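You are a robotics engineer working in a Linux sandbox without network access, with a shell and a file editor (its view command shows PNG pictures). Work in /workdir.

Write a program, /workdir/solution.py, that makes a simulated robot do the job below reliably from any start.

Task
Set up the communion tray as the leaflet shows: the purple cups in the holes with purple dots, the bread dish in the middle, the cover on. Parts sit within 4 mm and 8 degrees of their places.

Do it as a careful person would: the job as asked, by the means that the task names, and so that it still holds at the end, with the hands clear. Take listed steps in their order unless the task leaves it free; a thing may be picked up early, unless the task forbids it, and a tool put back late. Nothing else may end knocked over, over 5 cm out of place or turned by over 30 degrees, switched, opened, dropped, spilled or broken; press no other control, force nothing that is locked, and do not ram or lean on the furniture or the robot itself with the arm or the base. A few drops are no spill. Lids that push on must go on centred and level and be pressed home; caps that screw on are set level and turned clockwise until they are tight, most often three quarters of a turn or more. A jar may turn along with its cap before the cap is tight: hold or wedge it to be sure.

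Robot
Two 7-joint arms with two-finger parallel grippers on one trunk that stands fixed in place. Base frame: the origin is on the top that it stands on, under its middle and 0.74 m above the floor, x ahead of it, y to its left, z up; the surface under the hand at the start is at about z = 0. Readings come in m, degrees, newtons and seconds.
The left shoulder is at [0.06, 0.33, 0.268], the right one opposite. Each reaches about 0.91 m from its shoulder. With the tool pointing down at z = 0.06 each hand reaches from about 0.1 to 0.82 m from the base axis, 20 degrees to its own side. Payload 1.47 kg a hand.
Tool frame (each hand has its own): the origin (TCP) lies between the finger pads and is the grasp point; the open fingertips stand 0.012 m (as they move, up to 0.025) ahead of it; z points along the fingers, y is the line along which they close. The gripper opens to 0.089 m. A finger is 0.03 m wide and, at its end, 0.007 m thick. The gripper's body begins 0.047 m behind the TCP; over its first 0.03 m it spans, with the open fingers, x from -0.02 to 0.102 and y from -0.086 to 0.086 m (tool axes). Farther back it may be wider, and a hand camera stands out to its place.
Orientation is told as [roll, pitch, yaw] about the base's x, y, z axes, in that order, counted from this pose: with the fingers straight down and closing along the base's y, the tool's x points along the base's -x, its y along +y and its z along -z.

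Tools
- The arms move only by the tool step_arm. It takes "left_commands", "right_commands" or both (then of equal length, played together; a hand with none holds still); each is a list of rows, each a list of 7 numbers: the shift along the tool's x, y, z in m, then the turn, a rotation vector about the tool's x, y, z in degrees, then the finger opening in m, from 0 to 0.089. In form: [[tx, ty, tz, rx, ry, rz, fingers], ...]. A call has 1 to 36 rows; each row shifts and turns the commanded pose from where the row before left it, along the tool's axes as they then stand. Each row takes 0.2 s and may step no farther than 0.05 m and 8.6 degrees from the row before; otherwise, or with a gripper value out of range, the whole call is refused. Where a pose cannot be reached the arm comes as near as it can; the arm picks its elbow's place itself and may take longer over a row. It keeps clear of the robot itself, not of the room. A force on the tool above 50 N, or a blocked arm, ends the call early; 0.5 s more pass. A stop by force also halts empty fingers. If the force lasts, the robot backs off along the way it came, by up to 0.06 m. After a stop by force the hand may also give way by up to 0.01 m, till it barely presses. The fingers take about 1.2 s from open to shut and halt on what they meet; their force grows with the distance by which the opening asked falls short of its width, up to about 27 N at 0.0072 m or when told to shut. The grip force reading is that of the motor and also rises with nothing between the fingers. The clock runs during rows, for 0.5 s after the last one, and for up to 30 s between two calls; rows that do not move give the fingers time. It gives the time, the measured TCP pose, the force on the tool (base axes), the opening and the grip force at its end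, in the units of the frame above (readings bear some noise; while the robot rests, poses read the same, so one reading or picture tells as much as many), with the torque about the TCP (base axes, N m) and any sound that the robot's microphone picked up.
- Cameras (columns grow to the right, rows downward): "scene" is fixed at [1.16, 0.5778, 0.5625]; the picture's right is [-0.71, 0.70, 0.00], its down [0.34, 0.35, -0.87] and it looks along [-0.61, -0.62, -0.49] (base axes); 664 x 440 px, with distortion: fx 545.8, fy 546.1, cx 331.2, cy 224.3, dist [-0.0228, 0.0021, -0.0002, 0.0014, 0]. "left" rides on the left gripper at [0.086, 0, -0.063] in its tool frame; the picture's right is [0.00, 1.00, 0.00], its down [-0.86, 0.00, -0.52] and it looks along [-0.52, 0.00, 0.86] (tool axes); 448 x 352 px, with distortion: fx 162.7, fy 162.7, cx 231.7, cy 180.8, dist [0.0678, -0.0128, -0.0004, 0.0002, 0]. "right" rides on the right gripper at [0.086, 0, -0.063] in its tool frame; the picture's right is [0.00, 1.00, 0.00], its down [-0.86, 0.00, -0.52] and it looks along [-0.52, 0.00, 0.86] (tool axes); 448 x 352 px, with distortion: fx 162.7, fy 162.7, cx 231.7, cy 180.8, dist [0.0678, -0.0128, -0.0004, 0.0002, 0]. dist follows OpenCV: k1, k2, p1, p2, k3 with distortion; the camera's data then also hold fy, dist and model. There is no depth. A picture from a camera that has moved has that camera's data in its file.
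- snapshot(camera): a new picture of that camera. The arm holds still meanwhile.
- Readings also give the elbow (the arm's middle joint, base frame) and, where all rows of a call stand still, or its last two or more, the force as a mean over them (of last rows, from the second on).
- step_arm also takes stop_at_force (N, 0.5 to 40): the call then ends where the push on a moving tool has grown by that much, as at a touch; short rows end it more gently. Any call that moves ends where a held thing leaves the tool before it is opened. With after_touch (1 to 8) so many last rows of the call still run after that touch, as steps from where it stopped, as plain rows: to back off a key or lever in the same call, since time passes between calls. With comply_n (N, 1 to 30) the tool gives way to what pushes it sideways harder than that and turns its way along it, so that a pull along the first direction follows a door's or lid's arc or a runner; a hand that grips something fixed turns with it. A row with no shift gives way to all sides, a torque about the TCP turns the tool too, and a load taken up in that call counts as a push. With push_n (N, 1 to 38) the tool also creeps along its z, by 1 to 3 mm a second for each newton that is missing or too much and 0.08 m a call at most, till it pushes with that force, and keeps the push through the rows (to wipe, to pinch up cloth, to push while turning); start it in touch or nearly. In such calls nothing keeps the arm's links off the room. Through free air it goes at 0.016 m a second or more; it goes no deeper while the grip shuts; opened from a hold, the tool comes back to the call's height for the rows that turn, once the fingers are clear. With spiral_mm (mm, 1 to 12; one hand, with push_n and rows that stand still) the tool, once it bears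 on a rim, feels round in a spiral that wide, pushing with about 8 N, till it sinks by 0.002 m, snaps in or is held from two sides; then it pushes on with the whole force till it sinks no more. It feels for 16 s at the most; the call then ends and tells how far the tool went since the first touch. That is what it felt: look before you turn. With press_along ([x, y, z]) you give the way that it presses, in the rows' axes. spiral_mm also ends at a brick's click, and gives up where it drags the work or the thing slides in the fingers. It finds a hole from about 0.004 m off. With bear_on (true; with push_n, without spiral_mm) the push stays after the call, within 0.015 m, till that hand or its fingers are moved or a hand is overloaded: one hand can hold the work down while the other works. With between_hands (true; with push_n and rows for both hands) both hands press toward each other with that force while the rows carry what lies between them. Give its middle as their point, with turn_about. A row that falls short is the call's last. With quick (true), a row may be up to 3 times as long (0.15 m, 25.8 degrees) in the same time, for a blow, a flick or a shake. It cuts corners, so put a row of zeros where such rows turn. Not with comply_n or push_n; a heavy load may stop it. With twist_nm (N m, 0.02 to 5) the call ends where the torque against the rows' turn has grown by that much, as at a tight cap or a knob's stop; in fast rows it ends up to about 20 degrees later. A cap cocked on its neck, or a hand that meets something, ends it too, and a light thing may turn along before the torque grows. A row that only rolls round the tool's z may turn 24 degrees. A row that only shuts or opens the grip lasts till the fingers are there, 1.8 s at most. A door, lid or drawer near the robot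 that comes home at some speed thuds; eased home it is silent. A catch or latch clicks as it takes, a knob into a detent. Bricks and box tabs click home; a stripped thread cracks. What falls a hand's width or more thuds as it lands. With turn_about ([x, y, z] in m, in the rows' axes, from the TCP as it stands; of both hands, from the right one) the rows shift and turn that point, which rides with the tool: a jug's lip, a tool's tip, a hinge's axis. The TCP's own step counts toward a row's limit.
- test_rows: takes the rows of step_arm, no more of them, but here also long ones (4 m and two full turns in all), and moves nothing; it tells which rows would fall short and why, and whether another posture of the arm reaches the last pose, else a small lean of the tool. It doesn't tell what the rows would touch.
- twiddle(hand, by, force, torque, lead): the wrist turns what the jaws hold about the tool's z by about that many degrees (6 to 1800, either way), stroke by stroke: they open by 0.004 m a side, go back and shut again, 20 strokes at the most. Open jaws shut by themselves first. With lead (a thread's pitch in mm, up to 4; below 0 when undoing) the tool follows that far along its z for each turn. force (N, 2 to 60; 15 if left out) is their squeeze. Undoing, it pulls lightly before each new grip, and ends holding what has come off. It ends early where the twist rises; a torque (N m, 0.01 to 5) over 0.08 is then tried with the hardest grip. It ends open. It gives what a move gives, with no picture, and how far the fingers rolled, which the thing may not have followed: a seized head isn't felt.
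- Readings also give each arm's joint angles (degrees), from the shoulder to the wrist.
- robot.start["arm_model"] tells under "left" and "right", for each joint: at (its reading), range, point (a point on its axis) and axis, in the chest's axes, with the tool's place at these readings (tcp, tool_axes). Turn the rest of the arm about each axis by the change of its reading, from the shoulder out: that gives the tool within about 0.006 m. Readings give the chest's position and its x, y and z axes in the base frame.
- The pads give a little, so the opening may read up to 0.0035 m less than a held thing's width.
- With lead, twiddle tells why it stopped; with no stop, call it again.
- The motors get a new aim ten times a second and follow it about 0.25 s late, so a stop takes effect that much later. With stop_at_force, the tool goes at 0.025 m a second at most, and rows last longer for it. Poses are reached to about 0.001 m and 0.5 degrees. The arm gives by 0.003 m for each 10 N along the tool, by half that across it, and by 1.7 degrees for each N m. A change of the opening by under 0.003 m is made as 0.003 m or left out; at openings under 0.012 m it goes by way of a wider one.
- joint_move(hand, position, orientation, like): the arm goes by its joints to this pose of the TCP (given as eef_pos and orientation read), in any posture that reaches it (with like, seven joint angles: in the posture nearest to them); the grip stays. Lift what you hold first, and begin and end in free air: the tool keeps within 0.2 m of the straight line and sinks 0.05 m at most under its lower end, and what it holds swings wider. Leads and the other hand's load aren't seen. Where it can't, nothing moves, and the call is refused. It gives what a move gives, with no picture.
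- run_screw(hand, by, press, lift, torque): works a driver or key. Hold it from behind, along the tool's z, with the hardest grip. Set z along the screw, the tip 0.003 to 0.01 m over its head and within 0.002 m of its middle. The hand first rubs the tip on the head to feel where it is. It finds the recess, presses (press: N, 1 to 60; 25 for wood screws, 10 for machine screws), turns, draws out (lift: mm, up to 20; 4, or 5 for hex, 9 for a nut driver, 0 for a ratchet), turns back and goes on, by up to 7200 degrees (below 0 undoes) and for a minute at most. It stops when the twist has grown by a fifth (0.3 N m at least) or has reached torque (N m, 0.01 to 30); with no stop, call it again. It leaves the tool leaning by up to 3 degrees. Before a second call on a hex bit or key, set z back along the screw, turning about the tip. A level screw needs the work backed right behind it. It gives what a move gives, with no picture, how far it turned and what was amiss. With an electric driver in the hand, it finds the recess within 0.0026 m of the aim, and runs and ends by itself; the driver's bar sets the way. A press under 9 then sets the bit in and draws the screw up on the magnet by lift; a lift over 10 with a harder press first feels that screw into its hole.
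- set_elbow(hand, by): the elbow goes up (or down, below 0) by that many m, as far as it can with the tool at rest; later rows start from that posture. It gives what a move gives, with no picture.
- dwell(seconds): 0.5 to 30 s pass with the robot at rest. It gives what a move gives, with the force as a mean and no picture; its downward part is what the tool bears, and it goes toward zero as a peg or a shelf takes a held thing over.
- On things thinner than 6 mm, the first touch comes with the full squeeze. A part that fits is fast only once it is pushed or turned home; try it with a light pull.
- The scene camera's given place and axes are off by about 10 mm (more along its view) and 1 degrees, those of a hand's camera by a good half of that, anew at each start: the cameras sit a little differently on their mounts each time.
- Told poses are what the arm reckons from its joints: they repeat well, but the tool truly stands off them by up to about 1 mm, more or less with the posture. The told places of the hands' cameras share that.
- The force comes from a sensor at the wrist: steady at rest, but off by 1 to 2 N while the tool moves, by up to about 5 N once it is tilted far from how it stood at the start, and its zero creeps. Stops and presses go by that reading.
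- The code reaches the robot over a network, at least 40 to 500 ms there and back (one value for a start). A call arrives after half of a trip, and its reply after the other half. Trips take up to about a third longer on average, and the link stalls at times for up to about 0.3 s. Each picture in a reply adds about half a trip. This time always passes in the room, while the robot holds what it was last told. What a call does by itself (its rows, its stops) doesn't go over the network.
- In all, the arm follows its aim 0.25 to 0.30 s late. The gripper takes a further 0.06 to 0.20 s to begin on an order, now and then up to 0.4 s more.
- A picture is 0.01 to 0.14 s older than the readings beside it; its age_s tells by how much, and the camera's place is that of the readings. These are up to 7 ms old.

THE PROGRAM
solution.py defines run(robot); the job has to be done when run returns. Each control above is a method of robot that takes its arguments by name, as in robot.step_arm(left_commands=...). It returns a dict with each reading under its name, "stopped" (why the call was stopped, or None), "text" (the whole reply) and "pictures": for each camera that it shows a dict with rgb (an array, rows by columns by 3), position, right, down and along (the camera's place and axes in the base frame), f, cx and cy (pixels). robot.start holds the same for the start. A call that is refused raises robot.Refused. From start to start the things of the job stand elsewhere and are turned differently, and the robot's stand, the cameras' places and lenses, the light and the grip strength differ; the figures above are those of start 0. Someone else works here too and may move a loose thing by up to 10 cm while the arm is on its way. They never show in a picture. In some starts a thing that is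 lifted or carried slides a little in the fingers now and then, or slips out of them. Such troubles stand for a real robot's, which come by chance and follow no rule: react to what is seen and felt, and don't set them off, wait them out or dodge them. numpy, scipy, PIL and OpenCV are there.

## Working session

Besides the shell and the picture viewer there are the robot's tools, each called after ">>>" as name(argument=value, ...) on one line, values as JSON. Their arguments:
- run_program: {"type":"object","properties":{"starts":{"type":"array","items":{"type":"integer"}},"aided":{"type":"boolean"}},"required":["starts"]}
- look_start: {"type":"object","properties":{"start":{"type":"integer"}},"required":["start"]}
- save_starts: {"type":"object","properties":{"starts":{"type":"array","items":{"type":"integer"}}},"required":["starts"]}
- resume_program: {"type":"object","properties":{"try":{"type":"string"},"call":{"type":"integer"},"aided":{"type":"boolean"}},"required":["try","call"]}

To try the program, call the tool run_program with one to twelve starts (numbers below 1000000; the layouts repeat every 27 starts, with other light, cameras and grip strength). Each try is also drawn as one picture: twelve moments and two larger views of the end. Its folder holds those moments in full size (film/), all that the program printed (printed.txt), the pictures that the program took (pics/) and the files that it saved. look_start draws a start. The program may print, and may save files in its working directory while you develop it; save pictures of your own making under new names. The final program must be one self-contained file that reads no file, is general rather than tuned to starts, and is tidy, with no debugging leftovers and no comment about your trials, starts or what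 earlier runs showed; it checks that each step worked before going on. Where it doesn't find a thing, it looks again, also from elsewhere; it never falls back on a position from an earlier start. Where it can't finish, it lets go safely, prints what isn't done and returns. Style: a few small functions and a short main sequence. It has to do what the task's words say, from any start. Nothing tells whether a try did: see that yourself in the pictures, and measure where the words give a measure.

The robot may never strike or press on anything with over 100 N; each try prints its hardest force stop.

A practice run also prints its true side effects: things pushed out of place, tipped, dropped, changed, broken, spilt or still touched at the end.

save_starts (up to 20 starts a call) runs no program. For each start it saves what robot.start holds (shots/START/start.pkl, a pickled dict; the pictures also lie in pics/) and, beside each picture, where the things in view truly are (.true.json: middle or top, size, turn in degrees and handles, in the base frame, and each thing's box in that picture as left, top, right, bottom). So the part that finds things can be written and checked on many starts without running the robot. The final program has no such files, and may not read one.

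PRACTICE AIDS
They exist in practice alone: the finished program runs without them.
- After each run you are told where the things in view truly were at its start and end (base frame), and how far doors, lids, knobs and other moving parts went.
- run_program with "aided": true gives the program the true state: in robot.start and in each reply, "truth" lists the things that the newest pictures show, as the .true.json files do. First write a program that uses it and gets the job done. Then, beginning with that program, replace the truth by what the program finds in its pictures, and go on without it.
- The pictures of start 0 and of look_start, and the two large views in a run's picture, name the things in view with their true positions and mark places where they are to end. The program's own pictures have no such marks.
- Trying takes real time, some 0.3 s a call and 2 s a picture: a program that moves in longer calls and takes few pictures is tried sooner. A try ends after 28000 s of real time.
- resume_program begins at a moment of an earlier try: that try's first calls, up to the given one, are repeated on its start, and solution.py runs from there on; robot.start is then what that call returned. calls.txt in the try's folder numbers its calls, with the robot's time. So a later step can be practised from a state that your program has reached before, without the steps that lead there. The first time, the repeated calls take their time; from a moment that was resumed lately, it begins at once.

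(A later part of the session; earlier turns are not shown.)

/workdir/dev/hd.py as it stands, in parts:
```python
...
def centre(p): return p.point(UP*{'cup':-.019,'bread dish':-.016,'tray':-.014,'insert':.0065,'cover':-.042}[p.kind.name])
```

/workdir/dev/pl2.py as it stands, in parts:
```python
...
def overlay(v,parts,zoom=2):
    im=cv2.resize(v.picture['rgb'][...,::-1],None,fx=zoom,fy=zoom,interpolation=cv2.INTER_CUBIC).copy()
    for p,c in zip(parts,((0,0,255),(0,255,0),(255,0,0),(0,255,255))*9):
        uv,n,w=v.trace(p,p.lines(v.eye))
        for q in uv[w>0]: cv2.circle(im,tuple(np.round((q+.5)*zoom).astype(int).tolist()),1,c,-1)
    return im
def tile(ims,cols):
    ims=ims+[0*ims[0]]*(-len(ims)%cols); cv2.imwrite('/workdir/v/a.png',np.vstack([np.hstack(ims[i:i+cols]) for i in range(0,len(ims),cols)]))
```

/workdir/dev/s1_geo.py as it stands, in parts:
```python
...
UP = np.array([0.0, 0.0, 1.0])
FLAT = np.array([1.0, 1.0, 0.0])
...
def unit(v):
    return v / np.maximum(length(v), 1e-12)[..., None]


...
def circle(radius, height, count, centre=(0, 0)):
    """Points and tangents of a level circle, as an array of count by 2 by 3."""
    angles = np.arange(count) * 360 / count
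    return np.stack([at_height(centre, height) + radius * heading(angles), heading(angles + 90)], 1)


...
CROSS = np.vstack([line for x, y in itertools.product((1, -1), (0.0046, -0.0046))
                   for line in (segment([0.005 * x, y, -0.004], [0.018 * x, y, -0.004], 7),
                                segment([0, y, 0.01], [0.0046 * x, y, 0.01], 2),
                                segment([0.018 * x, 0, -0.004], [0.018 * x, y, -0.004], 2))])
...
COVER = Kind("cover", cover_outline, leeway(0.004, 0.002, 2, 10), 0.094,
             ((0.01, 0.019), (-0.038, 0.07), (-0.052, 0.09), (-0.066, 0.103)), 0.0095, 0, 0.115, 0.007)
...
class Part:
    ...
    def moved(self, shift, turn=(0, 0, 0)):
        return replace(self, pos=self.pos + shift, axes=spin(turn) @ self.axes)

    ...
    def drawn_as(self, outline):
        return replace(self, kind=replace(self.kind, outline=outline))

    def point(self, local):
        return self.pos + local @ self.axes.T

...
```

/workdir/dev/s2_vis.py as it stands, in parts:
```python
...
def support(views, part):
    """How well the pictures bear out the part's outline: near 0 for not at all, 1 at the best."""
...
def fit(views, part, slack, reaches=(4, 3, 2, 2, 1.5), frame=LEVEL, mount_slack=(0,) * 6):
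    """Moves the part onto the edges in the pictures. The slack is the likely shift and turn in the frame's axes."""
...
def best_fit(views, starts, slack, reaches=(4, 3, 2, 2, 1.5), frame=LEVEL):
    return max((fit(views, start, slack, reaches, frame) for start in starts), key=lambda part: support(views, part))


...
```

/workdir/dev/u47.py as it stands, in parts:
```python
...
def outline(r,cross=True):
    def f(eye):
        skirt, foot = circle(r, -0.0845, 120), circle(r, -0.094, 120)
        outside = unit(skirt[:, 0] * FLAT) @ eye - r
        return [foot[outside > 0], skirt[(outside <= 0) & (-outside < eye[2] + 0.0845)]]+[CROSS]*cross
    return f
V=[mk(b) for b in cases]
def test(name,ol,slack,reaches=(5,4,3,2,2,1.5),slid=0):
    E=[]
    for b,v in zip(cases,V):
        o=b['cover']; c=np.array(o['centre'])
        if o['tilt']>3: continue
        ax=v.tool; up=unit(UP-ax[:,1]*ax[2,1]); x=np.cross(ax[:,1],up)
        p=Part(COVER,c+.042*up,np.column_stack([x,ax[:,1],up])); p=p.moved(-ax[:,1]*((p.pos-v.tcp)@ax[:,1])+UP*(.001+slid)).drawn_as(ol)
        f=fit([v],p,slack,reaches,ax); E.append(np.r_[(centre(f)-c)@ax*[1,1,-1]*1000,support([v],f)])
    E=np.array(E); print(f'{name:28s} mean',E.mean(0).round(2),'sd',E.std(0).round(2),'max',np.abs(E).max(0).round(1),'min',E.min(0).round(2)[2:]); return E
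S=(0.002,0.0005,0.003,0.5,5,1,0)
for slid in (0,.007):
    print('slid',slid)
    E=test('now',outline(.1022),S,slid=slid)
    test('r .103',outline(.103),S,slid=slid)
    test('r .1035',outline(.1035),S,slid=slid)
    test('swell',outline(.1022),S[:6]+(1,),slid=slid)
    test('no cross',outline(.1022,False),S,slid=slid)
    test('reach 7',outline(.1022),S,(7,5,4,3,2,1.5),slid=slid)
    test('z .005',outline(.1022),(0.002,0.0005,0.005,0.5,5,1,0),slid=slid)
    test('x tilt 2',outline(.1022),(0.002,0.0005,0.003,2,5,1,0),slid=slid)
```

```bash
cd /workdir; python3 - <<'EOF'
s=open('dev/u47.py').read()
s=s[:s.index('S=(0.002')]
s=s.replace("slid=0):","slid=0,slides=(0,)):").replace("f=fit([v],p,slack,reaches,ax)","f=best_fit([v],[p.moved(d*ax[:,2]) for d in slides],slack,reaches,ax)")
s+='''
S=(0.002,0.0005,0.003,0.5,5,1,0)
for slid in (-.002,0,.003,.007,.011):
    print('slid',slid)
    test('now',outline(.1022),S,slid=slid)
    test('0 5',outline(.1022),S,slid=slid,slides=(0,.005))
    test('0 4 8',outline(.1022),S,slid=slid,slides=(0,.004,.008))
    test('0 5 10',outline(.1022),S,slid=slid,slides=(0,.005,.01))
    test('0 5 10 r1027',outline(.1027),S,slid=slid,slides=(0,.005,.01))
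'''
open('dev/u48.py','w').write(s)
EOF
python3 dev/u48.py
```

```text
slid -0.002
now                          mean [ 0.57 -0.3   1.38  0.67] sd [1.47 0.53 1.33 0.06] max [5.  1.2 3.9 0.8] min [-1.41  0.53]
0 5                          mean [ 1.87 -0.3   1.57  0.69] sd [1.78 0.52 1.26 0.08] max [5.  1.2 3.9 0.8] min [-1.2   0.53]
0 4 8                        mean [ 2.34 -0.31  1.38  0.7 ] sd [1.9  0.53 1.66 0.08] max [5.5 1.3 3.9 0.8] min [-2.8   0.53]
0 5 10                       mean [ 1.87 -0.3   1.57  0.69] sd [1.78 0.52 1.26 0.08] max [5.  1.2 3.9 0.8] min [-1.2   0.53]
0 5 10 r1027                 mean [ 2.49 -0.31  1.02  0.72] sd [1.62 0.5  1.26 0.07] max [4.7 1.2 3.4 0.8] min [-2.22  0.56]
slid 0
now                          mean [-0.62 -0.32  1.47  0.67] sd [0.62 0.6  1.05 0.06] max [1.8 1.5 3.8 0.8] min [-0.6   0.49]
0 5                          mean [ 0.61 -0.29  1.68  0.69] sd [1.81 0.56 1.12 0.05] max [4.9 1.3 3.8 0.8] min [-0.52  0.6 ]
0 4 8                        mean [ 1.66 -0.3   1.62  0.7 ] sd [1.81 0.54 1.13 0.06] max [5.  1.3 3.8 0.8] min [-1.25  0.6 ]
0 5 10                       mean [ 1.12 -0.3   1.56  0.7 ] sd [1.98 0.57 1.36 0.06] max [4.9 1.3 3.8 0.8] min [-1.77  0.6 ]
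0 5 10 r1027                 mean [ 1.72 -0.26  1.1   0.71] sd [1.81 0.53 1.14 0.05] max [4.5 1.2 3.4 0.8] min [-1.36  0.62]
slid 0.003
now                          mean [-0.68 -0.3   2.31  0.69] sd [0.63 0.57 0.91 0.05] max [1.6 1.3 4.2 0.8] min [0.22 0.59]
0 5                          mean [ 0.31 -0.28  2.02  0.69] sd [1.61 0.53 0.92 0.05] max [5.  1.3 3.9 0.8] min [0.22 0.59]
0 4 8                        mean [ 0.74 -0.31  2.21  0.7 ] sd [2.19 0.55 1.02 0.06] max [5.  1.3 4.1 0.8] min [0.22 0.6 ]
0 5 10                       mean [ 1.79 -0.29  1.92  0.71] sd [1.83 0.53 1.07 0.06] max [5.  1.3 3.9 0.8] min [-1.27  0.59]
0 5 10 r1027                 mean [ 1.81 -0.32  1.25  0.72] sd [2.04 0.51 1.22 0.06] max [4.6 1.2 3.4 0.8] min [-1.28  0.59]
slid 0.007
now                          mean [-0.38 -0.37  4.18  0.64] sd [0.88 0.69 1.34 0.1 ] max [2.6 2.3 7.  0.8] min [1.87 0.38]
0 5                          mean [-0.2  -0.27  2.55  0.69] sd [0.69 0.57 1.29 0.05] max [1.5 1.3 5.  0.8] min [-0.23  0.6 ]
0 4 8                        mean [ 0.02 -0.31  2.7   0.7 ] sd [1.42 0.56 1.02 0.05] max [5.1 1.3 5.  0.8] min [0.96 0.6 ]
0 5 10                       mean [ 0.8  -0.32  2.34  0.7 ] sd [1.6  0.54 1.24 0.05] max [5.  1.3 5.  0.8] min [-0.23  0.61]
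0 5 10 r1027                 mean [ 0.51 -0.3   1.31  0.71] sd [1.95 0.55 1.12 0.06] max [4.7 1.3 4.5 0.8] min [-0.71  0.6 ]
slid 0.011
now                          mean [-0.43 -0.6  10.94  0.33] sd [0.88 0.73 1.82 0.12] max [ 2.   2.1 13.7  0.6] min [7.25 0.11]
0 5                          mean [-0.58 -0.32  3.44  0.67] sd [0.63 0.61 0.86 0.08] max [1.7 1.6 5.7 0.8] min [1.71 0.48]
0 4 8                        mean [-0.35 -0.3   2.8   0.69] sd [0.69 0.59 1.08 0.05] max [1.6 1.5 5.2 0.8] min [0.92 0.6 ]
0 5 10                       mean [-0.38 -0.28  2.51  0.69] sd [0.79 0.58 1.3  0.05] max [2.3 1.3 4.6 0.8] min [-0.38  0.6 ]
0 5 10 r1027                 mean [-0.84 -0.29  1.6   0.68] sd [0.78 0.59 1.26 0.05] max [2.1 1.3 4.4 0.8] min [-0.9   0.59]
```

```bash
cd /workdir; grep -h -B1 "check_grip.fit.*cover" runs/0*/log.txt | grep -v "^--" | sed 's/.*prior */P /; s/.*check_grip.fit.*> <gold cover \[[^]]*\]/    F/' | paste - - | cut -c1-120; echo; grep -h -B1 "check_grip.fit.*insert" runs/0*/log.txt | grep -v "^--" | sed 's/.*prior */P /; s/.*check_grip.fit.*> < insert \[[^]]*\]/    F/' | paste - - | cut -c1-120 | tail -60
```

```text
P d[0.5 0.7 0. ] t0 y-90.0	    F t2 b-90 d[-0.2  1.5 -0.9] t0 y-90.0>
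P d[ 0.2 -0.5  0. ] t1 y90.0	    F t0 b90 d[ 0.6 -0.2  0.5] t1 y90.0>
P d[0.  0.3 1.8] t1 y-90.0	    F t1 b-85 d[-0.9  1.   1.7] t1 y-90.0>
P d[ 0.8 -0.3  2. ] t1 y90.0	    F t0 b-90 d[0.8 0.1 2.2] t1 y90.0>
P d[0.7 0.3 1. ] t1 y-90.0	    F t1 b-89 d[0.2 0.8 1.1] t1 y-90.0>
P d[0.  0.5 2.8] t1 y90.0	    F t1 b90 d[0.2 1.4 2.6] t1 y90.0>
P d[-0.5 -1.9  1. ] t3 y90.0	    F t1 b-91 d[0.1 0.1 0.9] t3 y90.0>
P d[ 0.6  1.2 -1.4] t1 y90.0	    F t1 b90 d[ 1.1  2.6 -1.8] t1 y90.0>
P d[0.9 0.6 1.1] t1 y90.0	    F t0 b89 d[1.3 1.6 2.4] t1 y90.0>
P d[ 0.1 -0.4  1.4] t2 y-90.0	    F t2 b-90 d[ 0.9 -0.4  2.2] t2 y-90.0>
P d[ 1.3 -0.7  2.8] t1 y-90.0	    F t1 b-90 d[ 0.3 -0.2  2.8] t1 y-90.0>
P d[-4.6  0.2  0.9] t5 y-90.0	    F t0 b-90 d[-4.4  1.8  0.9] t5 y-90.0>
P d[-0.4  1.1  2.4] t1 y90.0	    F t1 b90 d[-0.2  1.8  2.9] t1 y90.0>
P d[ 0.5 -0.5  3. ] t1 y-90.0	    F t1 b-89 d[-0.5  0.6  4. ] t1 y-90.0>
P d[0.9 0.  5.7] t0 y90.0	    F t1 b-90 d[0.8 1.3 2. ] t0 y90.0>
P d[0.  0.7 1.5] t0 y90.0	    F t0 b90 d[0.5 0.9 1.1] t0 y90.0>
P d[0.2 0.7 1.8] t1 y-90.0	    F t0 b-90 d[-0.3  1.7  1.2] t1 y-90.0>
P d[ 0.7 -1.3  1.9] t1 y90.0	    F t1 b-91 d[ 0.3 -0.7  2. ] t1 y90.0>
P d[ 1.1 -0.2  1.8] t1 y-90.0	    F t1 b-90 d[-0.2  0.3  2.5] t1 y-90.0>
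P d[ 0.2 -0.2  2.6] t0 y90.0	    F t1 b92 d[0.5 0.1 2.3] t0 y90.0>
P d[ 0.4 -0.8  8.5] t1 y-90.0	    F t1 b-90 d[0.3 0.2 2.3] t1 y-90.0>
P d[ 0.5 -0.7  1.5] t2 y-90.0	    F t1 b-90 d[ 0.3 -0.4  1.3] t2 y-90.0>
P d[-0.6  1.3  1. ] t2 y90.0	    F t2 b-91 d[-1.   0.8  1.6] t2 y90.0>
P d[ 0.3 -1.6  0.6] t1 y90.0	    F t1 b-91 d[ 0.   0.9 -0.3] t1 y90.0>
P d[ 0.9 -0.4  2.4] t3 y90.0	    F t1 b-92 d[ 0.8 -1.8  2.3] t3 y90.0>

P d[0.6 0.8 1.1] t0 y90.0	    F t0 b-0 d[0.7 0.4 1. ] t0 y90.0>
P d[-0.3  0.5 -0. ] t0 y90.0	    F t0 b90 d[-0.5  0.3 -0.1] t0 y90.0>
P d[0.5 0.1 0.4] t0 y90.0	    F t0 b-0 d[ 0.5 -0.2 -0.1] t0 y90.0>
P d[-0.2  0.6  0.5] t1 y0.0	    F t1 b0 d[-0.3  0.2  0.3] t1 y0.0>
P d[0.9 0.  1.8] t1 y90.0	    F t1 b0 d[ 0.7 -0.4  1.8] t1 y90.0>
P d[ 0.3  0.6 -0. ] t1 y-91.0	    F t1 b-0 d[ 0.4 -0.2 -0.2] t1 y-91.0>
P d[-0.9 -1.6  0.5] t1 y90.0	    F t0 b90 d[ 0.3 -1.8  0.8] t1 y90.0>
P d[-0.5 -0.2 -0.3] t0 y-90.0	    F t0 b-0 d[ 0.  -0.7  0.3] t0 y-90.0>
P d[-0.2  0.3 -0.3] t1 y90.0	    F t0 b0 d[-0.2  0.  -0.5] t1 y90.0>
P d[ 0.2 -0.8  0.2] t0 y-90.0	    F t0 b-1 d[ 0.4 -1.4  0.5] t0 y-90.0>
P d[-0.1 -0.9  1. ] t0 y90.0	    F t0 b90 d[ 0.4 -1.   1.3] t0 y90.0>
P d[ 1.6 -0.2  2.1] t1 y90.0	    F t0 b-0 d[ 1.1 -0.5  2. ] t1 y90.0>
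P d[0.2 0.1 0.5] t1 y-89.0	    F t1 b1 d[ 0.6 -0.1  0.7] t1 y-89.0>
P d[ 0.5 -0.2  0. ] t0 y90.0	    F t0 b-0 d[ 0.5 -0.6  0.1] t0 y90.0>
P d[ 0.5 -0.5  0.6] t0 y90.0	    F t0 b-0 d[ 0.6 -0.8  0.4] t0 y90.0>
P d[1.2 0.2 0.6] t0 y-1.0	    F t0 b89 d[ 1.1 -0.4 -0.1] t0 y-1.0>
P d[ 0.5  0.1 -0.9] t0 y90.0	    F t0 b0 d[ 0.1  0.1 -1. ] t0 y90.0>
P d[ 0.2  0.  -0.3] t0 y-180.0	    F t0 b90 d[ 0.4 -0.5 -0.1] t0 y-180.0>
P d[ 0.6 -0.1  1.3] t0 y180.0	    F t0 b-0 d[ 0.9 -0.3  1.3] t0 y180.0>
P d[ 0.4 -0.3  0.6] t1 y-90.0	    F t1 b-0 d[ 0.8 -0.8  0.7] t1 y-90.0>
P d[ 0.8 -0.3 -0.4] t0 y90.0	    F t0 b90 d[ 0.9 -0.5  0. ] t0 y90.0>
P d[ 0.6 -0.4 -1.3] t0 y90.0	    F t0 b-0 d[ 0.6 -0.4 -1. ] t0 y90.0>
P d[1.3 0.  1. ] t0 y0.0	    F t0 b90 d[ 0.6 -0.4  0.6] t0 y0.0>
P d[ 0.8 -0.1  0.6] t0 y0.0	    F t0 b90 d[ 0.7 -0.1  0.6] t0 y0.0>
P d[-0.2 -0.   0.2] t0 y180.0	    F t0 b90 d[ 0.2 -0.4  0.4] t0 y180.0>
P d[0.4 0.5 1.2] t0 y-180.0	    F t0 b0 d[0.6 0.3 1.2] t0 y-180.0>
P d[-0.  -0.7  0.7] t1 y-90.0	    F t1 b-0 d[ 0.4 -1.3  0.8] t1 y-90.0>
P d[0.7 0.5 0.4] t0 y90.0	    F t0 b0 d[0.1 0.2 0.3] t0 y90.0>
P d[0.3 0.3 1. ] t0 y90.0	    F t0 b90 d[ 0.  -0.1  0.2] t0 y90.0>
P d[1.6 0.2 1.5] t0 y0.0	    F t0 b90 d[ 1.3 -0.4  1.4] t0 y0.0>
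P d[ 0.3 -0.4 -0.3] t0 y-90.0	    F t0 b-0 d[ 0.2 -0.6 -0.1] t0 y-90.0>
P d[-0.3  0.3  0.7] t0 y-180.0	    F t0 b90 d[-0.4  0.   0.9] t0 y-180.0>
P d[-0.1 -0.5  0.4] t0 y90.0	    F t0 b90 d[ 0.3 -0.6  0.8] t0 y90.0>
P d[ 1.6 -0.2  1.4] t0 y90.0	    F t0 b0 d[ 1.4 -0.7  1.1] t0 y90.0>
P d[ 0.3 -0.6  1.4] t0 y-90.0	    F t1 b0 d[-0.  -0.8  0.8] t0 y-90.0>
P d[ 0.2 -0.6  0.4] t0 y90.0	    F t0 b-0 d[ 0.1 -1.   0.5] t0 y90.0>
P d[ 0.3  0.2 -0.2] t0 y89.0	    F t0 b-1 d[ 0.2 -0.2  0.2] t0 y89.0>
P d[-0.2  0.4 -1.8] t0 y180.0	    F t0 b90 d[-0.  -0.1 -1.4] t0 y180.0>
P d[ 0.7 -0.1  1.8] t1 y-180.0	    F t1 b-0 d[ 0.6 -0.4  1. ] t1 y-180.0>
P d[0.8 0.  0.1] t0 y90.0	    F t0 b0 d[ 0.5 -0.6  0. ] t0 y90.0>
P d[ 0.1 -1.   0.3] t1 y90.0	    F t1 b-0 d[ 0.1 -1.   0.4] t1 y90.0>
P d[ 0.3 -0.1  1.6] t0 y90.0	    F t0 b0 d[ 0.1 -0.4  1.2] t0 y90.0>
P d[-1.   0.8 -0.4] t0 y-90.0	    F t0 b90 d[-1.   0.1 -0.8] t0 y-90.0>
P d[-0.6  0.3  0.3] t0 y89.0	    F t0 b-1 d[-0.4  0.1  0.2] t0 y89.0>
P d[0.4 0.4 0.9] t0 y-90.0	    F t0 b90 d[1.1 0.1 0.7] t0 y-90.0>
```

```bash
cd /workdir; cat > dev/u49.py <<'EOF'
exec(open('/workdir/dev/u47.py').read().split('def test')[0])
def arcs(r,lo,cross):
    def f(eye):
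        skirt=circle(r,-0.0845,120); outside=unit(skirt[:,0]*FLAT)@eye-r
        return [skirt[(outside<=lo)&(-outside<eye[2]+0.0845)]]+[CROSS]*cross
    return f
def test(name,fn):
    R=[]
    for slid in (-.003,0,.004,.008):
        E=[]
        for b,v in zip(cases,V):
            o=b['cover']; c=np.array(o['centre'])
            if o['tilt']>3: continue
            ax=v.tool; up=unit(UP-ax[:,1]*ax[2,1]); x=np.cross(ax[:,1],up)
            p=Part(COVER,c+.042*up,np.column_stack([x,ax[:,1],up])); p=p.moved(-ax[:,1]*((p.pos-v.tcp)@ax[:,1]))
            for rot in (-2,0,2):
                f=fn(v,p.moved(UP*(.001+slid),ax[:,1]*rot),ax); E.append(np.r_[(f.point(-.0845*UP)-p.point(-.0845*UP))@ax*[1,1,-1]*1000,support([v],f)])
        E=np.array(E); R.append(f'x {E[:,0].mean():4.1f}±{E[:,0].std():3.1f}[{E[:,0].min():4.1f},{E[:,0].max():4.1f}] z {E[:,2].mean():4.1f}±{E[:,2].std():3.1f}[{E[:,2].max():4.1f}]')
    print(f'{name:16s}',' | '.join(R),flush=True)
S=(0.002,0.0005,0.003,0.5,5,1,0); RE=(5,4,3,2,2,1.5)
if __name__=='__main__':
    test('now',lambda v,p,ax:fit([v],p,S,RE,ax))
    test('nocross',lambda v,p,ax:fit([v],p.drawn_as(arcs(.1022,0,0)),S,RE,ax))
    test('nocross up3',lambda v,p,ax:fit([v],p.moved(.003*UP).drawn_as(arcs(.1022,0,0)),S,(7,)+RE,ax))
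    test('nocross up6',lambda v,p,ax:fit([v],p.moved(.006*UP).drawn_as(arcs(.1022,0,0)),(0.002,0.0005,0.006,0.5,5,1,0),(7,)+RE,ax))
    for lo in (-.04,-.06):
        test(f'side {lo}',lambda v,p,ax:fit([v],p.drawn_as(arcs(.1022,lo,0)),S,(7,)+RE,ax))
        test(f'side+cr {lo}',lambda v,p,ax:best_fit([v],[p.drawn_as(arcs(.1022,lo,1)).moved(-d*UP) for d in (0,.005)],S,RE,ax))
EOF
python3 dev/u49.py
```

```text
now              x -1.2±2.5[-6.3, 2.6] z  1.7±1.7[ 5.4] | x -1.4±2.4[-6.5, 3.6] z  2.0±1.5[ 5.9] | x -0.9±2.0[-5.6, 3.1] z  3.2±1.2[ 6.4] | x  0.0±2.6[-5.9, 4.8] z  5.7±1.7[10.0]
nocross          x -1.6±2.7[-6.7, 4.0] z  1.9±1.6[ 5.5] | x -1.2±2.5[-6.7, 3.7] z  2.1±1.4[ 5.6] | x -0.4±2.1[-6.1, 3.4] z  2.7±1.3[ 5.7] | x  0.6±2.2[-4.1, 4.9] z  3.8±1.8[ 9.4]
nocross up3      x -1.3±2.5[-6.7, 2.5] z  2.2±1.5[ 5.6] | x -0.8±2.3[-6.7, 3.7] z  2.4±1.4[ 5.6] | x -0.1±1.8[-5.7, 3.8] z  2.9±1.4[ 6.0] | x  0.8±2.3[-5.7, 6.5] z  4.4±2.4[11.7]
nocross up6      x -0.8±2.3[-6.7, 3.9] z  2.3±1.5[ 5.7] | x -0.2±1.8[-5.7, 3.8] z  2.3±1.4[ 5.7] | x  0.6±2.2[-5.7, 6.4] z  3.1±2.0[ 9.0] | x  0.5±2.5[-4.9, 8.9] z  9.0±6.6[23.1]
side -0.04       x -2.0±2.2[-6.4, 2.2] z  2.5±1.6[ 5.2] | x -1.5±2.0[-6.1, 2.2] z  2.7±1.5[ 5.3] | x -0.9±1.7[-6.2, 4.1] z  3.0±1.3[ 5.5] | x -0.6±1.7[-3.8, 3.9] z  3.7±1.4[ 8.4]
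side+cr -0.04    x -0.9±2.6[-6.3, 3.4] z  1.7±1.4[ 5.0] | x -1.9±2.3[-6.4, 4.1] z  2.8±1.3[ 5.4] | x -1.8±1.8[-5.8, 2.8] z  3.3±1.2[ 6.3] | x -1.8±1.8[-6.6, 5.9] z  3.8±1.3[ 7.6]
side -0.06       x -2.1±1.5[-5.6, 0.6] z  2.9±1.4[ 5.3] | x -2.2±1.6[-5.9, 0.6] z  3.0±1.3[ 5.4] | x -2.1±1.5[-5.9, 0.6] z  3.2±1.2[ 5.5] | x -1.9±1.6[-6.0, 1.7] z  3.7±1.3[ 8.5]
side+cr -0.06    x  0.1±1.9[-5.0, 3.9] z  1.3±1.7[ 4.0] | x -2.0±2.0[-8.2, 2.6] z  2.9±1.1[ 5.3] | x -2.6±2.1[-8.2, 2.6] z  3.3±1.2[ 6.4] | x -3.5±1.9[-7.2, 0.7] z  3.7±1.3[ 7.6]
```

```bash
cd /workdir; cat > dev/u50.py <<'EOF'
exec(open('/workdir/dev/u49.py').read().split("if __name__")[0])
ims=[]
for b,v in zip(cases,V):
    o=b['cover']; c=np.array(o['centre']); ax=v.tool; up=unit(UP-ax[:,1]*ax[2,1]); x=np.cross(ax[:,1],up)
    p=Part(COVER,c+.042*up,np.column_stack([x,ax[:,1],up])); p=p.moved(-ax[:,1]*((p.pos-v.tcp)@ax[:,1]))
    F=[fit([v],p.moved(UP*.001,ax[:,1]*rot),S,RE,ax) for rot in (-4,-2,0,2,4)]
    e=[((f.point(-.0845*UP)-p.point(-.0845*UP))@ax*[1,1,-1]*1000) for f in F]
    print(b['run'],o['tilt'],'centre-tcp',((c-v.tcp)@ax*1000).round(1),' '.join(f'({a[0]:5.1f} {a[2]:4.1f} s{support([v],f):.2f})' for a,f in zip(e,F)))
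    if len(ims)<4 and e[3][0]<-4: ims.append(overlay(v,[F[1],F[3]],3)[60:760,330:1030])
tile(ims,2)
EOF
python3 dev/u50.py
```

```text
018_start1 0 centre-tcp [ 0.6  0.3 42.3] ( -5.1  2.5 s0.70) ( -5.1  2.5 s0.70) ( -0.4 -0.6 s0.70) ( -0.4 -0.6 s0.70) (  2.0  3.2 s0.32)
018_start10 1 centre-tcp [-1.3  0.5 43.1] ( -6.0  3.8 s0.73) ( -6.0  3.7 s0.73) ( -0.1  0.6 s0.66) ( -0.1  0.5 s0.66) ( -0.1  2.3 s0.68)
018_start11 1 centre-tcp [ 0.2 -0.6 43.5] ( -6.4  2.8 s0.72) ( -6.5  2.7 s0.72) ( -0.4  1.7 s0.72) ( -0.4  1.7 s0.72) ( -0.4  1.7 s0.72)
018_start12 1 centre-tcp [-0.5  1.  44.7] ( -5.1  3.9 s0.62) ( -5.1  3.9 s0.62) (  0.2  1.8 s0.67) (  0.2  1.6 s0.67) (  0.5  3.3 s0.56)
018_start16 1 centre-tcp [ 0.6  0.3 42.6] ( -6.4  4.0 s0.73) ( -6.1  3.2 s0.67) ( -0.3  0.9 s0.66) ( -0.3  0.9 s0.66) ( -0.2  2.5 s0.68)
018_start6 1 centre-tcp [ 0.3  0.3 44.1] ( -6.4  5.7 s0.73) ( -6.4  5.5 s0.73) ( -0.0  2.5 s0.66) ( -0.2  1.8 s0.67) (  7.0  1.7 s0.34)
018_start8 3 centre-tcp [-0.3  1.3 42.6] ( -6.4  2.5 s0.73) ( -1.1  1.4 s0.61) ( -1.1  1.5 s0.61) ( -1.1  2.5 s0.57) (  6.5 -0.6 s0.20)
020_start9 1 centre-tcp [ 1.4  0.9 41.2] ( -7.8  0.9 s0.74) ( -1.8  0.5 s0.66) ( -1.8  0.4 s0.66) ( -1.3  2.0 s0.58) (  4.8  0.5 s0.21)
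021_start0 1 centre-tcp [ 1.   1.5 42.7] ( -6.3  3.0 s0.56) ( -0.4  2.3 s0.68) ( -1.5  3.2 s0.68) ( -1.5  0.9 s0.63) (  3.0  0.1 s0.26)
021_start1 2 centre-tcp [-2.2  1.4 43.6] ( -3.4  4.1 s0.68) ( -3.4  4.2 s0.68) (  1.4  2.0 s0.75) (  1.7  2.0 s0.73) (  1.7  1.7 s0.72)
021_start10 1 centre-tcp [-0.5  0.8 44. ] ( -5.6  6.2 s0.68) ( -5.3  5.7 s0.63) (  0.4  2.4 s0.62) (  0.4  2.3 s0.62) (  0.4  2.1 s0.61)
021_start4 5 centre-tcp [-2.4 -0.6 42.5] ( -5.4  3.2 s0.76) ( -5.5  3.1 s0.76) ( -0.6  1.3 s0.73) ( -0.6  1.2 s0.72) (  4.9 -1.0 s0.27)
021_start6 1 centre-tcp [ 1.2 -0.  44.6] ( -7.1  4.6 s0.66) ( -1.4  2.8 s0.68) ( -1.3  2.9 s0.68) (  3.6  0.3 s0.34) (  5.0  0.2 s0.35)
022_start13 1 centre-tcp [-1.   0.  45.5] ( -2.0  4.2 s0.62) ( -4.1  5.9 s0.74) (  0.4  3.8 s0.69) (  0.1  3.5 s0.71) (  0.5  3.0 s0.68)
022_start14 0 centre-tcp [ 0.5  0.6 47.7] ( -6.3  4.5 s0.65) ( -5.3  3.8 s0.55) ( -0.8  1.5 s0.60) ( -0.8  1.2 s0.58) (  4.4  0.5 s0.22)
022_start15 0 centre-tcp [ 0.4  0.4 42.1] ( -6.0  3.4 s0.69) ( -4.2  3.2 s0.58) ( -0.8  1.2 s0.69) ( -0.9  1.2 s0.69) (  6.6  1.4 s0.26)
022_start2 1 centre-tcp [ 0.6 -0.1 43.7] ( -6.9  4.2 s0.72) ( -1.5  1.0 s0.70) ( -1.5  0.9 s0.69) ( -1.5  0.8 s0.69) (  4.8 -0.4 s0.23)
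022_start5 1 centre-tcp [-2.   0.4 43.5] ( -5.6  3.5 s0.68) ( -5.6  3.4 s0.68) (  1.3  1.3 s0.67) (  1.3  1.3 s0.67) (  1.3  0.9 s0.67)
022_start7 1 centre-tcp [-0.4  0.5 44.1] ( -5.9  5.3 s0.67) ( -5.1  3.5 s0.68) ( -0.2  1.3 s0.63) ( -0.1  0.2 s0.60) (  2.1 -0.2 s0.31)
022_start9 0 centre-tcp [ 0.2  0.9 44.1] ( -6.4  5.0 s0.73) ( -6.3  4.3 s0.72) ( -0.4  2.4 s0.69) ( -0.4  2.4 s0.69) (  4.3 -1.3 s0.34)
036_start1 1 centre-tcp [-2.4  0.4 49.7] ( -4.0  1.9 s0.72) ( -4.0  1.9 s0.72) (  0.8  1.1 s0.83) (  0.8  0.8 s0.82) (  0.8  1.2 s0.83)
036_start21 2 centre-tcp [-2.5  0.5 42.8] ( -4.2  3.8 s0.63) ( -4.2  3.9 s0.63) (  1.0  0.2 s0.72) (  1.0  0.2 s0.71) (  1.0  1.9 s0.63)
036_start26 2 centre-tcp [-1.3 -0.6 42.6] ( -5.5  4.1 s0.67) ( -5.5  4.1 s0.67) (  0.6  1.8 s0.63) (  0.6  1.8 s0.63) (  1.8  1.5 s0.40)
036_start8 1 centre-tcp [-1.   0.3 43.3] ( -6.5  1.6 s0.73) ( -1.1 -0.5 s0.60) ( -1.1 -0.5 s0.60) ( -0.9  1.8 s0.57) (  7.8 -1.0 s0.21)
038_start1025 3 centre-tcp [-2.2  0.9 44.2] ( -3.5  2.5 s0.54) ( -3.1  3.4 s0.54) ( -0.5  1.0 s0.49) (  2.6  2.1 s0.62) (  2.3  1.3 s0.59)Traceback (most recent call last):
  File "/workdir/dev/u50.py", line 10, in <module>
    tile(ims,2)
    ~~~~^^^^^^^
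  File "<string>", line 21, in tile
IndexError: list index out of range
```

View /workdir/v/a.png

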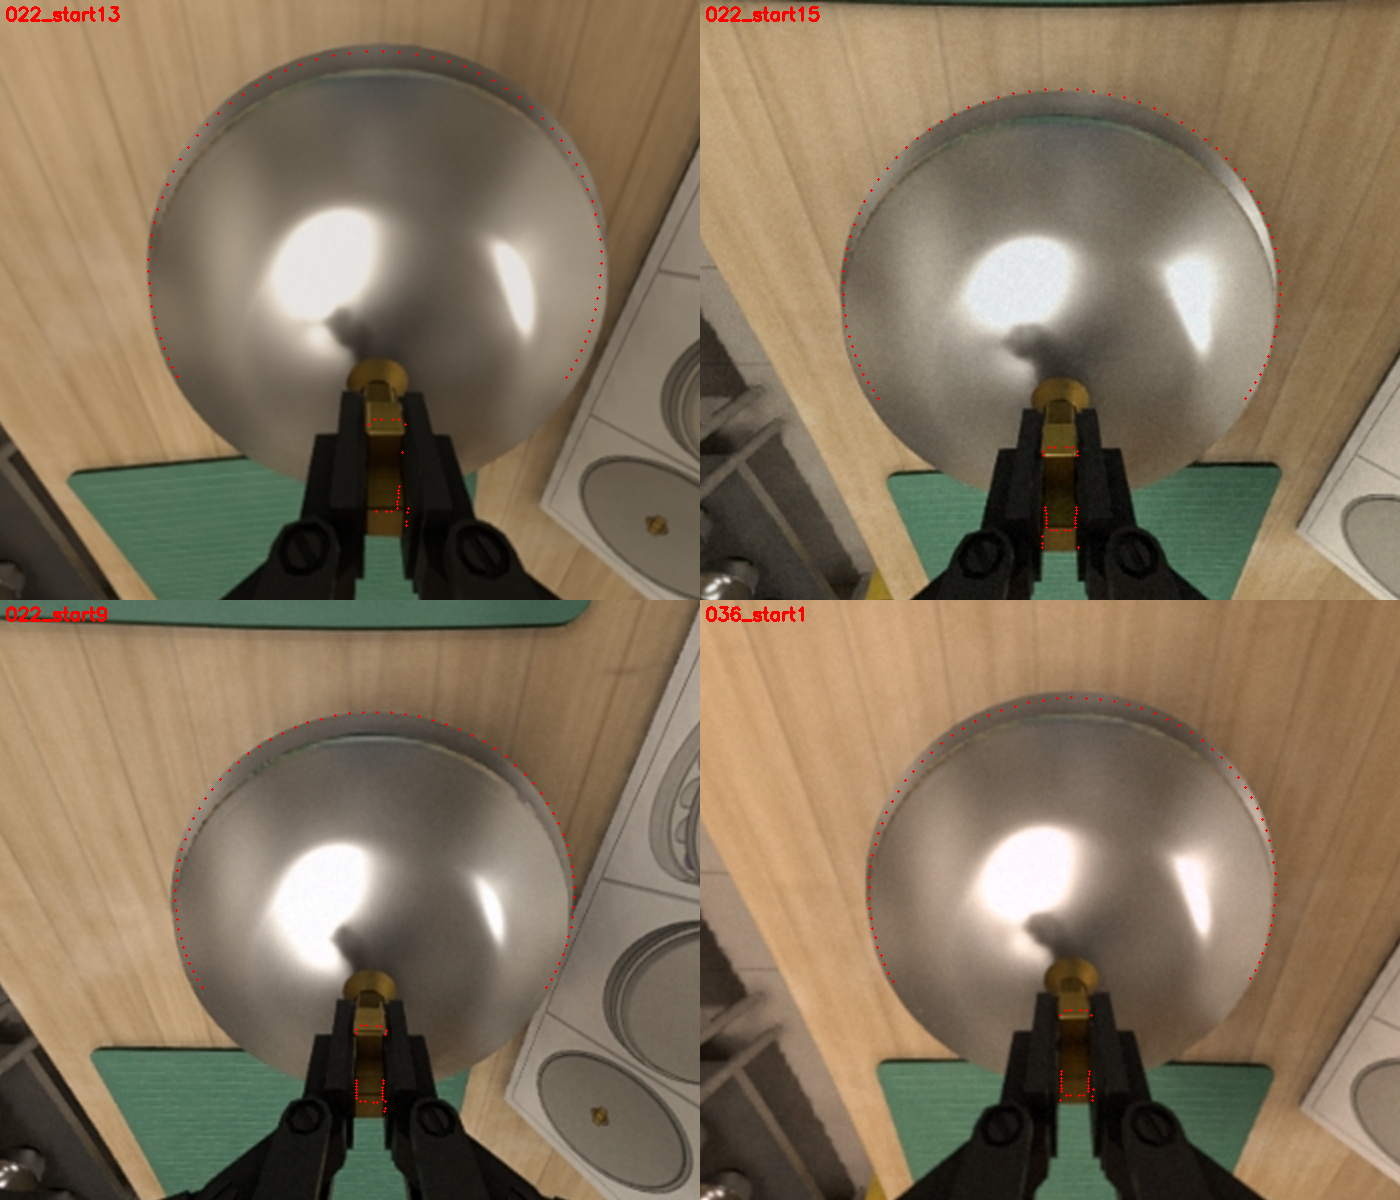

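```bash
cd /workdir; cat > dev/u51.py <<'EOF'
exec(open('/workdir/dev/u47.py').read().split('def test')[0])
def dome_outline(R=.1022,H=.0465,base=-.0845,mirror=.05,cross=1,off=0):
    def f(eye):
        ring=circle(R,base,120); ahead,above=ring[:,0,:2]@eye[:2]/R,eye[2]-base
        def on(rise):
            out=ring.copy(); out[:,0,:2]*=np.cos(rise)[:,None]; out[:,0,2]+=np.where(rise>0,H*np.sin(rise),-.0095); return out
        sil=np.arctan2(above*R/H,ahead)-np.arccos(np.minimum(R/np.hypot(ahead,above*R/H),1))
        al=np.arctan2(.091-ahead,above-.02)
        hor=np.arctan(H/R/np.tan(np.pi/4-al/2+off))
        return [on(sil),on(hor)[np.abs(ahead-R)<mirror]]+[CROSS]*cross
    return f
def ref(b,v):
    o=b['cover']; c=np.array(o['centre']); ax=v.tool; up=unit(UP-ax[:,1]*ax[2,1]); x=np.cross(ax[:,1],up)
    p=Part(COVER,c+.042*up,np.column_stack([x,ax[:,1],up])); return p.moved(-ax[:,1]*((p.pos-v.tcp)@ax[:,1]))
S=(0.002,0.0005,0.003,0.5,5,1,0); RE=(5,4,3,2,2,1.5)
if __name__=='__main__':
    ims=[]
    for b,v in list(zip(cases,V))[0:24:6]:
        p=fit([v],ref(b,v).drawn_as(dome_outline(mirror=0)),S,RE,v.tool)
        ims.append(overlay(v,[p.drawn_as(dome_outline(mirror=.08))],3)[60:860,280:1080])
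    tile(ims,2)
    for H in (.040,.044,.0465,.05,.054):
        E=np.array([np.r_[(centre(f)-b['cover']['centre'])@v.tool*[1,1,-1]*1000,support([v],f)] for b,v in zip(cases,V) for f in [fit([v],ref(b,v).drawn_as(dome_outline(H=H,mirror=0)),S,RE,v.tool)]])
        print(H,np.median(E,0).round(2),E.std(0).round(2))
EOF
python3 dev/u51.py
```

```text
0.04 [-1.14 -0.33 -2.26  0.72] [1.13 0.55 1.26 0.07]
0.044 [-1.57 -0.32 -3.06  0.69] [1.23 0.53 1.23 0.07]
0.0465 [-1.73 -0.33 -3.52  0.68] [1.14 0.54 1.18 0.08]
0.05 [-1.98 -0.31 -4.42  0.66] [1.13 0.57 1.65 0.09]
0.054 [-1.71 -0.5  -3.49  0.54] [1.22 0.59 2.44 0.12]
```

View /workdir/v/a.png

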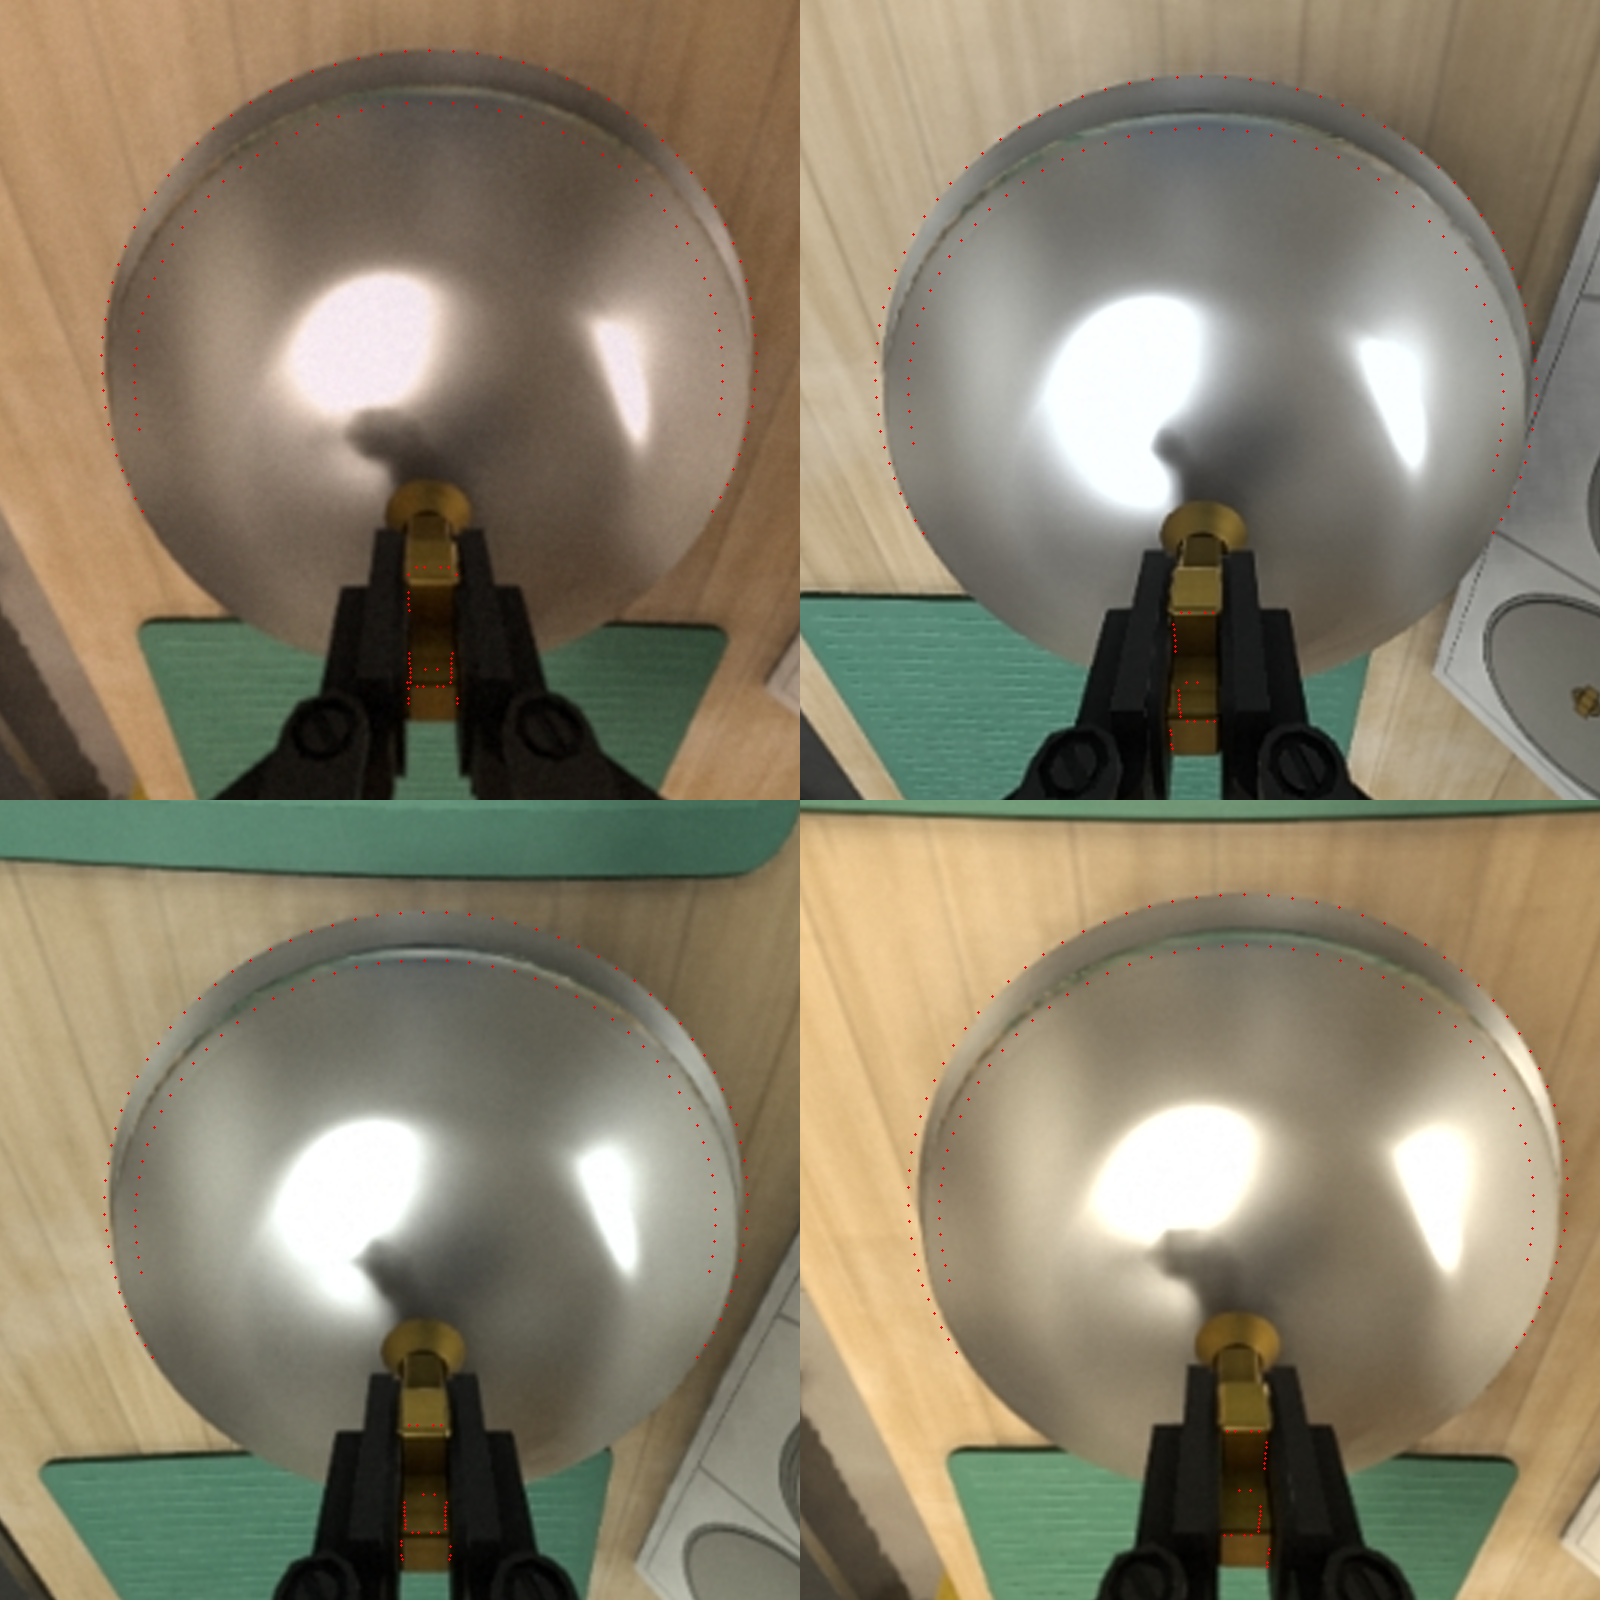

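```bash
cd /workdir; cat > dev/u52.py <<'EOF'
exec(open('/workdir/dev/u51.py').read().split("if __name__")[0])
def two(r1,z1,r0=.1022,z0=-.0845,cross=1,far=1.0):
    def f(eye):
        foot,skirt,shoulder=circle(r0,-.094,120),circle(r0,z0,120),circle(r1,z1,120)
        ahead=unit(skirt[:,0]*FLAT)@eye
        slope=(r0-ahead)/(eye[2]-z0)
        return [foot[slope<0],skirt[(slope>=0)&(slope<(r0-r1)/(z1-z0))],shoulder[slope<far]]+[CROSS]*cross
    return f
if __name__=='__main__':
    P=[fit([v],ref(b,v),S,RE,v.tool) for b,v in zip(cases,V)]
    R=[]
    for r1 in np.arange(.090,.0985,.001):
        row=[]
        for z1 in np.arange(-.080,-.059,.002):
            row.append(np.mean([support([v],p.drawn_as(lambda eye:[circle(r1,z1,120)])) for v,p in zip(V,P)]))
        print(f'{r1:.3f}',np.round(row,2))
    print(np.arange(-.080,-.059,.002))
EOF
python3 dev/u52.py
```

```text
0.090 [0.02 0.01 0.01 0.01 0.01 0.03 0.12 0.28 0.35 0.31 0.27]
0.091 [0.02 0.02 0.02 0.03 0.06 0.16 0.34 0.44 0.4  0.34 0.32]
0.092 [0.05 0.06 0.09 0.13 0.23 0.41 0.51 0.47 0.39 0.36 0.34]
0.093 [0.13 0.17 0.22 0.32 0.46 0.53 0.52 0.44 0.38 0.36 0.33]
0.094 [0.23 0.27 0.31 0.39 0.51 0.58 0.51 0.42 0.38 0.36 0.34]
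0.095 [0.29 0.32 0.43 0.59 0.63 0.53 0.4  0.35 0.32 0.29 0.27]
0.096 [0.34 0.44 0.53 0.56 0.5  0.39 0.34 0.31 0.29 0.27 0.25]
0.097 [0.39 0.47 0.51 0.52 0.42 0.35 0.31 0.28 0.26 0.24 0.23]
0.098 [0.41 0.47 0.54 0.46 0.36 0.31 0.27 0.24 0.23 0.22 0.21]
[-0.08  -0.078 -0.076 -0.074 -0.072 -0.07  -0.068 -0.066 -0.064 -0.062 -0.06 ]
```

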